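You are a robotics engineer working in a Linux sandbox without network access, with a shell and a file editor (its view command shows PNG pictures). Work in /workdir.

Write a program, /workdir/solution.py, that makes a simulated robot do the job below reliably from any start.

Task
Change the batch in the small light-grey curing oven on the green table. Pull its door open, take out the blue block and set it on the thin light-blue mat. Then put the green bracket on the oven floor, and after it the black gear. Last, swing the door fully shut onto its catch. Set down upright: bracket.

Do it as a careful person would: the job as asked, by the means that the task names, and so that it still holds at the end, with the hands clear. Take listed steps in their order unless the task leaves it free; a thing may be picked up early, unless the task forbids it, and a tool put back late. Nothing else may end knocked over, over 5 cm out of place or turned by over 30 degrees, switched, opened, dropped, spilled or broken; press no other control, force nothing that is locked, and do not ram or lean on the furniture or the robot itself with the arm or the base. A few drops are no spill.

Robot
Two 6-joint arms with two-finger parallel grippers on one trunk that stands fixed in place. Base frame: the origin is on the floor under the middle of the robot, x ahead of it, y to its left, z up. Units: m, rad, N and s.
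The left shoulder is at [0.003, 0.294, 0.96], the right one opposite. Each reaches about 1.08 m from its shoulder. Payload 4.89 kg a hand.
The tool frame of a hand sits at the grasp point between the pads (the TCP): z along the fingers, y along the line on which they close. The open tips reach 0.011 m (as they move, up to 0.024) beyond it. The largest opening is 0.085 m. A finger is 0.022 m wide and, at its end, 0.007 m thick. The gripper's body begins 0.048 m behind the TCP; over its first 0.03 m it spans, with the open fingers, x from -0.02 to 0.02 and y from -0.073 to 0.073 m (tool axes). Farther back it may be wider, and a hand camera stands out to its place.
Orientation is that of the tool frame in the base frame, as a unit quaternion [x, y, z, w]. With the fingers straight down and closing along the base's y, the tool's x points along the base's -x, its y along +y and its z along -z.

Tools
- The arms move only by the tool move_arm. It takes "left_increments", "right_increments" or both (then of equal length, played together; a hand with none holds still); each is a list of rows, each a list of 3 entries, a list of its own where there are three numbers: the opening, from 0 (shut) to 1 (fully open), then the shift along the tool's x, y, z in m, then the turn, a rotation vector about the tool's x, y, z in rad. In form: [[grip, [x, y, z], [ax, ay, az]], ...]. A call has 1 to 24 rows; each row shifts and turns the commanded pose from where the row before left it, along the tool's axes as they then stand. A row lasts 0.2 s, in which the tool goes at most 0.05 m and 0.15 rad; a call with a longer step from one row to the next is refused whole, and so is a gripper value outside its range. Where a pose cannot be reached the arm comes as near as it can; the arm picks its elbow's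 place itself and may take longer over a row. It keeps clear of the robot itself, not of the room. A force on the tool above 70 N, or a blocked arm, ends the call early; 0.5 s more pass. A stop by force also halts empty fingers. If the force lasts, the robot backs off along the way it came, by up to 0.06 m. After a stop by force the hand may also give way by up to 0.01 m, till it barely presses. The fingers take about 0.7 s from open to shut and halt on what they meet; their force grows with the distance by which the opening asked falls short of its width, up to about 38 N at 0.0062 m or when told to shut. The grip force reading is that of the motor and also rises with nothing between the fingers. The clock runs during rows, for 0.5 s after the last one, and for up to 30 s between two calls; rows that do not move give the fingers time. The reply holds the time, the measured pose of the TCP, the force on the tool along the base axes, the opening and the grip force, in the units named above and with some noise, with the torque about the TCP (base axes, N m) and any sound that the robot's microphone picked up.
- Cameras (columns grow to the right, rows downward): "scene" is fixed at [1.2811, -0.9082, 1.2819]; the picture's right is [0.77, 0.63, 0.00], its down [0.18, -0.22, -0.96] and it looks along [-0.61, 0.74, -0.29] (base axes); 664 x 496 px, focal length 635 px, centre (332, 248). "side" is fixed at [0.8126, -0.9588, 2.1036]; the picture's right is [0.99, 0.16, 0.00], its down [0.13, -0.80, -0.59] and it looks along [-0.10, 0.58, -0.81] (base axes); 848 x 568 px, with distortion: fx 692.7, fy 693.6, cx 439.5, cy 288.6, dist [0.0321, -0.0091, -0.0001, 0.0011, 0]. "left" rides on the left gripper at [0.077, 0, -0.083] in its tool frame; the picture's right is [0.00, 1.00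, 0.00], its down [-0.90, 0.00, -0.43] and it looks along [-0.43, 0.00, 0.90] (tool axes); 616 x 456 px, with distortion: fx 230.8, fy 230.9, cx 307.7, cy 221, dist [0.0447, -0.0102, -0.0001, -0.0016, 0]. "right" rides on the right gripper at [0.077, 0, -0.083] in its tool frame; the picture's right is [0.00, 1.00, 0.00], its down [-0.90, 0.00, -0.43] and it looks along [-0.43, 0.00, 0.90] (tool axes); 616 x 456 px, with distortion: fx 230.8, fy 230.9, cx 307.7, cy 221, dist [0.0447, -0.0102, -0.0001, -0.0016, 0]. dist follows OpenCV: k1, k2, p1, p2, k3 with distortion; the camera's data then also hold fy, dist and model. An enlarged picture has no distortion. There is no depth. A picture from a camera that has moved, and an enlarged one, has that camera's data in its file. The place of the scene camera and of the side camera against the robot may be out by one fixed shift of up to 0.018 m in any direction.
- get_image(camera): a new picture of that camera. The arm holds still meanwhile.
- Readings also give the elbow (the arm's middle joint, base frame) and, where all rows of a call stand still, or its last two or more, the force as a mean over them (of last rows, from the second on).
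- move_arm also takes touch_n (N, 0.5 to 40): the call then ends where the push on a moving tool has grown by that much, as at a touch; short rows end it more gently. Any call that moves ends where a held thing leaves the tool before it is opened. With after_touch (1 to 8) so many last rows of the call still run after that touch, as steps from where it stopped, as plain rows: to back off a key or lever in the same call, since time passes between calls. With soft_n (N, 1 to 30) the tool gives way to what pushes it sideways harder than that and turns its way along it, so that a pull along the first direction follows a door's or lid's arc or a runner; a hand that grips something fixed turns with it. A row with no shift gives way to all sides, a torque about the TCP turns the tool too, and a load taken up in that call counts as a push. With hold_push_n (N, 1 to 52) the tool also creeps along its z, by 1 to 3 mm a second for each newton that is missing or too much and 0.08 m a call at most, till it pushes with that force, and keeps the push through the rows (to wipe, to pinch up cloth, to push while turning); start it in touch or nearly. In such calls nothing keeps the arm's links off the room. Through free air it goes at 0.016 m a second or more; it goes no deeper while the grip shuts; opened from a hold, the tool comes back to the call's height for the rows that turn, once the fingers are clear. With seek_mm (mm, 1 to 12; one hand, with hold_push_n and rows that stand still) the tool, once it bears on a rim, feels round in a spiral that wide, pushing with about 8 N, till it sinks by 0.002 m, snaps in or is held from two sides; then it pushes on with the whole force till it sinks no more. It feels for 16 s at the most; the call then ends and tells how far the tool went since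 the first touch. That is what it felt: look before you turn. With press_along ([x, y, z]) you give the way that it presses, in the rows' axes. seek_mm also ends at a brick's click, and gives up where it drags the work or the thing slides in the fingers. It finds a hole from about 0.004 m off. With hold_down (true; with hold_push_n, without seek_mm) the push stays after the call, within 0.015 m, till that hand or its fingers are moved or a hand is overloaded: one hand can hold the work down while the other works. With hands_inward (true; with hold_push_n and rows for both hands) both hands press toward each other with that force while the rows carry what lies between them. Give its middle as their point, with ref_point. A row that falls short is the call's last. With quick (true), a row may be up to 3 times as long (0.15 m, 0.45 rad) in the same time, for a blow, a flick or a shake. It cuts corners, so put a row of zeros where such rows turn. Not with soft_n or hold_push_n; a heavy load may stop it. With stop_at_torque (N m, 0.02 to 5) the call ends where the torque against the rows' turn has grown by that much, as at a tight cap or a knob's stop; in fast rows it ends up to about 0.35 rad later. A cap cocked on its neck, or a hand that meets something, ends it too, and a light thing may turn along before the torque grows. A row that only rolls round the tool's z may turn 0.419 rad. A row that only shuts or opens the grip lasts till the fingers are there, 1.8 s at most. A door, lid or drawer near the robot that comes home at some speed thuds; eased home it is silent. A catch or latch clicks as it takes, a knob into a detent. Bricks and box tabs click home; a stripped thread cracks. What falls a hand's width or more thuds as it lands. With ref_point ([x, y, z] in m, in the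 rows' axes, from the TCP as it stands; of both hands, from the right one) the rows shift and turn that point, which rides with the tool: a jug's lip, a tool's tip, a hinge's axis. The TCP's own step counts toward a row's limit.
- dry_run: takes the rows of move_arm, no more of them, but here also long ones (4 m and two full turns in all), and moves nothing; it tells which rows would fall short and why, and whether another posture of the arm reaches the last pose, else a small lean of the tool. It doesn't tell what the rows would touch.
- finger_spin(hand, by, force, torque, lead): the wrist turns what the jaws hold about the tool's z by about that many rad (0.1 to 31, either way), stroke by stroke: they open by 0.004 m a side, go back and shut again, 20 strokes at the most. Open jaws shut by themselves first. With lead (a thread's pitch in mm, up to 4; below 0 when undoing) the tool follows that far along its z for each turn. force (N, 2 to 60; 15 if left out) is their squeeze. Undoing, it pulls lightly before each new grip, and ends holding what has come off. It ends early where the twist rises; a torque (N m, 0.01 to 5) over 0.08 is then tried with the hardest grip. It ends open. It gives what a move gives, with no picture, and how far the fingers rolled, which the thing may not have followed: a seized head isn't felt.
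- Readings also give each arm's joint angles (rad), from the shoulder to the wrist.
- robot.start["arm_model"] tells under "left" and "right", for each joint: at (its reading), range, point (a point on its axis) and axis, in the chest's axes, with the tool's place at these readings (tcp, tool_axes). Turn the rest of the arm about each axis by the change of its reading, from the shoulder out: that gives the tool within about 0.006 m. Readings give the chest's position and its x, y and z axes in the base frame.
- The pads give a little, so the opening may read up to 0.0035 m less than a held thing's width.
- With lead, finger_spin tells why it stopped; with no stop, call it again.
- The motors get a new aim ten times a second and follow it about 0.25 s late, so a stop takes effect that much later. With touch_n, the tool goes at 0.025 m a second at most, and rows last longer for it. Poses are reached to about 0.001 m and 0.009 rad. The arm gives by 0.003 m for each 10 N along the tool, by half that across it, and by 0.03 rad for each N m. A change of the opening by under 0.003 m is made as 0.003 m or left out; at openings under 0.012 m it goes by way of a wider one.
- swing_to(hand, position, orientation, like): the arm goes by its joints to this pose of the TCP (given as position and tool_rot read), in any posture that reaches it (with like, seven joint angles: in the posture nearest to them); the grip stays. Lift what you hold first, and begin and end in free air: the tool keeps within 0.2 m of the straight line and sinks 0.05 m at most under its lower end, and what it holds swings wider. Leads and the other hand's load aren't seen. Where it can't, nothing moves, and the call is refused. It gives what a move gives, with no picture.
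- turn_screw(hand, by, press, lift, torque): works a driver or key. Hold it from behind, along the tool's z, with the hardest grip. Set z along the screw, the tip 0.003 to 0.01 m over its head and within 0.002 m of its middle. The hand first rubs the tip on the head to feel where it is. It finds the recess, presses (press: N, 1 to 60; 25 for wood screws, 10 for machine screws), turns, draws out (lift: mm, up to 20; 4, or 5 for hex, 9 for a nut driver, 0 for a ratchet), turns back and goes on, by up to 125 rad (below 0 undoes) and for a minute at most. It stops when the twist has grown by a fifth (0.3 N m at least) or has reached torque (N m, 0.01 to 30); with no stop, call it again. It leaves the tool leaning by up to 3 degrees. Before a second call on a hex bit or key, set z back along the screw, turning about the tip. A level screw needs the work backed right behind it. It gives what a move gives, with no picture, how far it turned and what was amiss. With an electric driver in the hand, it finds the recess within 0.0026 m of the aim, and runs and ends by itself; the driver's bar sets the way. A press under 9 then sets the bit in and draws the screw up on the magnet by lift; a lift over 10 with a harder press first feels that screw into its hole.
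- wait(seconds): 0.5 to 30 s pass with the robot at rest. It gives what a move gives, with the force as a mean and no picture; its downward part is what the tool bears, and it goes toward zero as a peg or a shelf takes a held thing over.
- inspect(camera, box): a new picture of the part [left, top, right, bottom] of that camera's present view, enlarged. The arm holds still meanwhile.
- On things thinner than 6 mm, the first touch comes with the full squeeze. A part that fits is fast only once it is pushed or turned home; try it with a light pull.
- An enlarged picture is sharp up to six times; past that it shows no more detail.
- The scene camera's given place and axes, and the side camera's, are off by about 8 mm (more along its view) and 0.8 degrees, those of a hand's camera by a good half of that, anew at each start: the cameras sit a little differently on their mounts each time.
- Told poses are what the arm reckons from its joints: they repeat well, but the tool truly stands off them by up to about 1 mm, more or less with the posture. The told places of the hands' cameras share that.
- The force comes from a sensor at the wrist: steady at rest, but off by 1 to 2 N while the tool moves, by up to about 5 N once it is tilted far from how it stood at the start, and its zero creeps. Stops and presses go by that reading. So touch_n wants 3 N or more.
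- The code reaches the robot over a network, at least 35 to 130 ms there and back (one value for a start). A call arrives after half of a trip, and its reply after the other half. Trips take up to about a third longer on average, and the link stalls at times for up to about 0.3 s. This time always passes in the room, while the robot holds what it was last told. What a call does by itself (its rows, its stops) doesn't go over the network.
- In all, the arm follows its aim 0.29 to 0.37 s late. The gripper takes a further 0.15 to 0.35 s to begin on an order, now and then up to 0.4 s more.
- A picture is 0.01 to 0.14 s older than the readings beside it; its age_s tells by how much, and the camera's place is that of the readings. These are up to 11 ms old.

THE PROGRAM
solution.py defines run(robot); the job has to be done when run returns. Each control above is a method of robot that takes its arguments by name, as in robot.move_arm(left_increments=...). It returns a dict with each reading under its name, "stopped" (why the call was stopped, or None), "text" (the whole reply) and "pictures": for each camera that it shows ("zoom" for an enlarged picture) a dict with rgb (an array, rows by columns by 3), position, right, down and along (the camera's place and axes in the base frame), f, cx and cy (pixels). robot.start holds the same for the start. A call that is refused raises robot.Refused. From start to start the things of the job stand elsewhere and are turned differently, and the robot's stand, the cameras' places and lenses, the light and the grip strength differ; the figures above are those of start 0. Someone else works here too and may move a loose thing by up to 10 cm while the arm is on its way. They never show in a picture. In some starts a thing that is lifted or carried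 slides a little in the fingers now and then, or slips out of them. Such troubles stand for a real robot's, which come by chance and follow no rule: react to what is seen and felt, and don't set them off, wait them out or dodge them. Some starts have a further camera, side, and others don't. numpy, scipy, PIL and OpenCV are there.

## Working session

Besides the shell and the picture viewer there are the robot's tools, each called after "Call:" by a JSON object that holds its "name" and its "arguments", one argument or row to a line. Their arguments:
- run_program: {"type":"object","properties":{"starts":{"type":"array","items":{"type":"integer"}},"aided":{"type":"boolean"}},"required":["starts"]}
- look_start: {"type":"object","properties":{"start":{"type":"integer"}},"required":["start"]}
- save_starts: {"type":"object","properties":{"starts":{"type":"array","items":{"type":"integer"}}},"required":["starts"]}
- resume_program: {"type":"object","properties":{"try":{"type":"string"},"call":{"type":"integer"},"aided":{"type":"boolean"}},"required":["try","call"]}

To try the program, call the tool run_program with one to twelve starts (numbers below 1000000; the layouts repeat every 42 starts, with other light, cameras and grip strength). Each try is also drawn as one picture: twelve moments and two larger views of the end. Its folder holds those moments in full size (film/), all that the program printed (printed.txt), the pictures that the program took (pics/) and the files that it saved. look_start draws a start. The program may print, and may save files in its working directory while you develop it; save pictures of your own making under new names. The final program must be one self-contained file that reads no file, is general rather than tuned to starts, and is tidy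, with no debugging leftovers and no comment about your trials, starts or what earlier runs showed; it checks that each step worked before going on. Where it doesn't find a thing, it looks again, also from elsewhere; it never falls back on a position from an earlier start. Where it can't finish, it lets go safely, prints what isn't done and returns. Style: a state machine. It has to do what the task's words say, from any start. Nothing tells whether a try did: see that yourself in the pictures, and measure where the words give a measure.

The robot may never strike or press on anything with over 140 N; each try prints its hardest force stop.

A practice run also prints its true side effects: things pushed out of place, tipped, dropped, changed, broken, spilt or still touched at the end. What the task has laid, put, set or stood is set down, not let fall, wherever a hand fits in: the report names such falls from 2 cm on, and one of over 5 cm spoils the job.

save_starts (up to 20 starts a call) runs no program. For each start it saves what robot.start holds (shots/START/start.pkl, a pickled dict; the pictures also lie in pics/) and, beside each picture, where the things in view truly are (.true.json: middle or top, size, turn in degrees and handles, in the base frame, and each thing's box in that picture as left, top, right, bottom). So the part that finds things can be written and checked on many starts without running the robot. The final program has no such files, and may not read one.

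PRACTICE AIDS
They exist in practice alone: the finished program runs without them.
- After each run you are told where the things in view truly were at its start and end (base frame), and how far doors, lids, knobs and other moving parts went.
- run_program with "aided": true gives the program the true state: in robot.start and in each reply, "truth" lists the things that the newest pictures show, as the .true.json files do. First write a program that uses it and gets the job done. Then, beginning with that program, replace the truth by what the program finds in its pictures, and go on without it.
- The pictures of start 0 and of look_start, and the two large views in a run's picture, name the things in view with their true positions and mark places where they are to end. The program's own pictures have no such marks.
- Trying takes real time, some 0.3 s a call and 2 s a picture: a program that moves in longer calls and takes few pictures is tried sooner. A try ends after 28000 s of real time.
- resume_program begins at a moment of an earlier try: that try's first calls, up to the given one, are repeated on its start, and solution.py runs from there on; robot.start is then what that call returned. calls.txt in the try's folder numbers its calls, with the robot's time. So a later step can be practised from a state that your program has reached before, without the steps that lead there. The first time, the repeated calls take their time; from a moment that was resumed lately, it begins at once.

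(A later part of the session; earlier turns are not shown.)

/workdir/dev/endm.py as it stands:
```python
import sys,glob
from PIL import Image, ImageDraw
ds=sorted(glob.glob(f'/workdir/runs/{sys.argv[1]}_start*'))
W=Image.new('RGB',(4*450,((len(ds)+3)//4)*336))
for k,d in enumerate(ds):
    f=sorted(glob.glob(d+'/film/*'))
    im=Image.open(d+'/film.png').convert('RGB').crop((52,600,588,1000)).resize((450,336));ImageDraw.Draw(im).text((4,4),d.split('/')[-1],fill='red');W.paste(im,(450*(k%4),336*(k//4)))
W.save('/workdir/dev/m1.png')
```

```bash
cd /workdir; python3 dev/endm.py 069; md5sum solution.py runs/069_start347/solution.py; ls -d runs/06[5-9]_* | wc -l; echo "tries with slips:" $(grep -l "left the tool" runs/06[5-9]_*/printed.txt | wc -l) "slips:" $(cat runs/06[5-9]_*/printed.txt | grep -c "left the tool"); cat runs/06[5-9]_*/printed.txt | grep -v "left the tool" | sort | uniq -c; ls -d runs/06[5-9]_* | sed 's/.*start//' | awk '{print $1%42}' | sort -un | wc -l
```

```text
d25bf590a4771bbd0dc87a89305c0155  solution.py
d25bf590a4771bbd0dc87a89305c0155  runs/069_start347/solution.py
45
tries with slips: 13 slips: 16
     45 Done: the block is on the mat, the bracket and the gear are in the oven, and its door is shut.
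      1 Trouble: neither arm can take the gear
42
```

View /workdir/dev/m1.png

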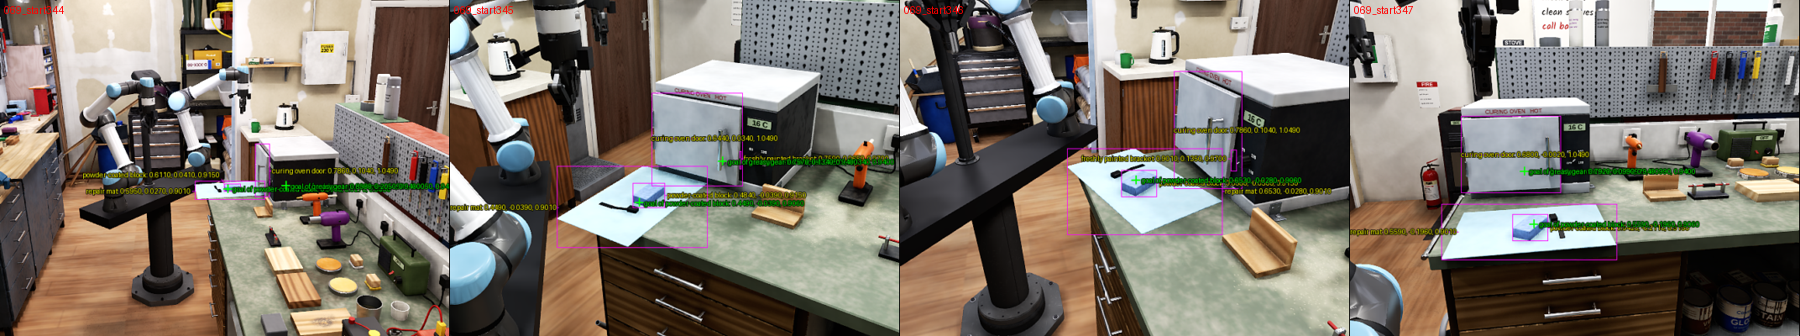

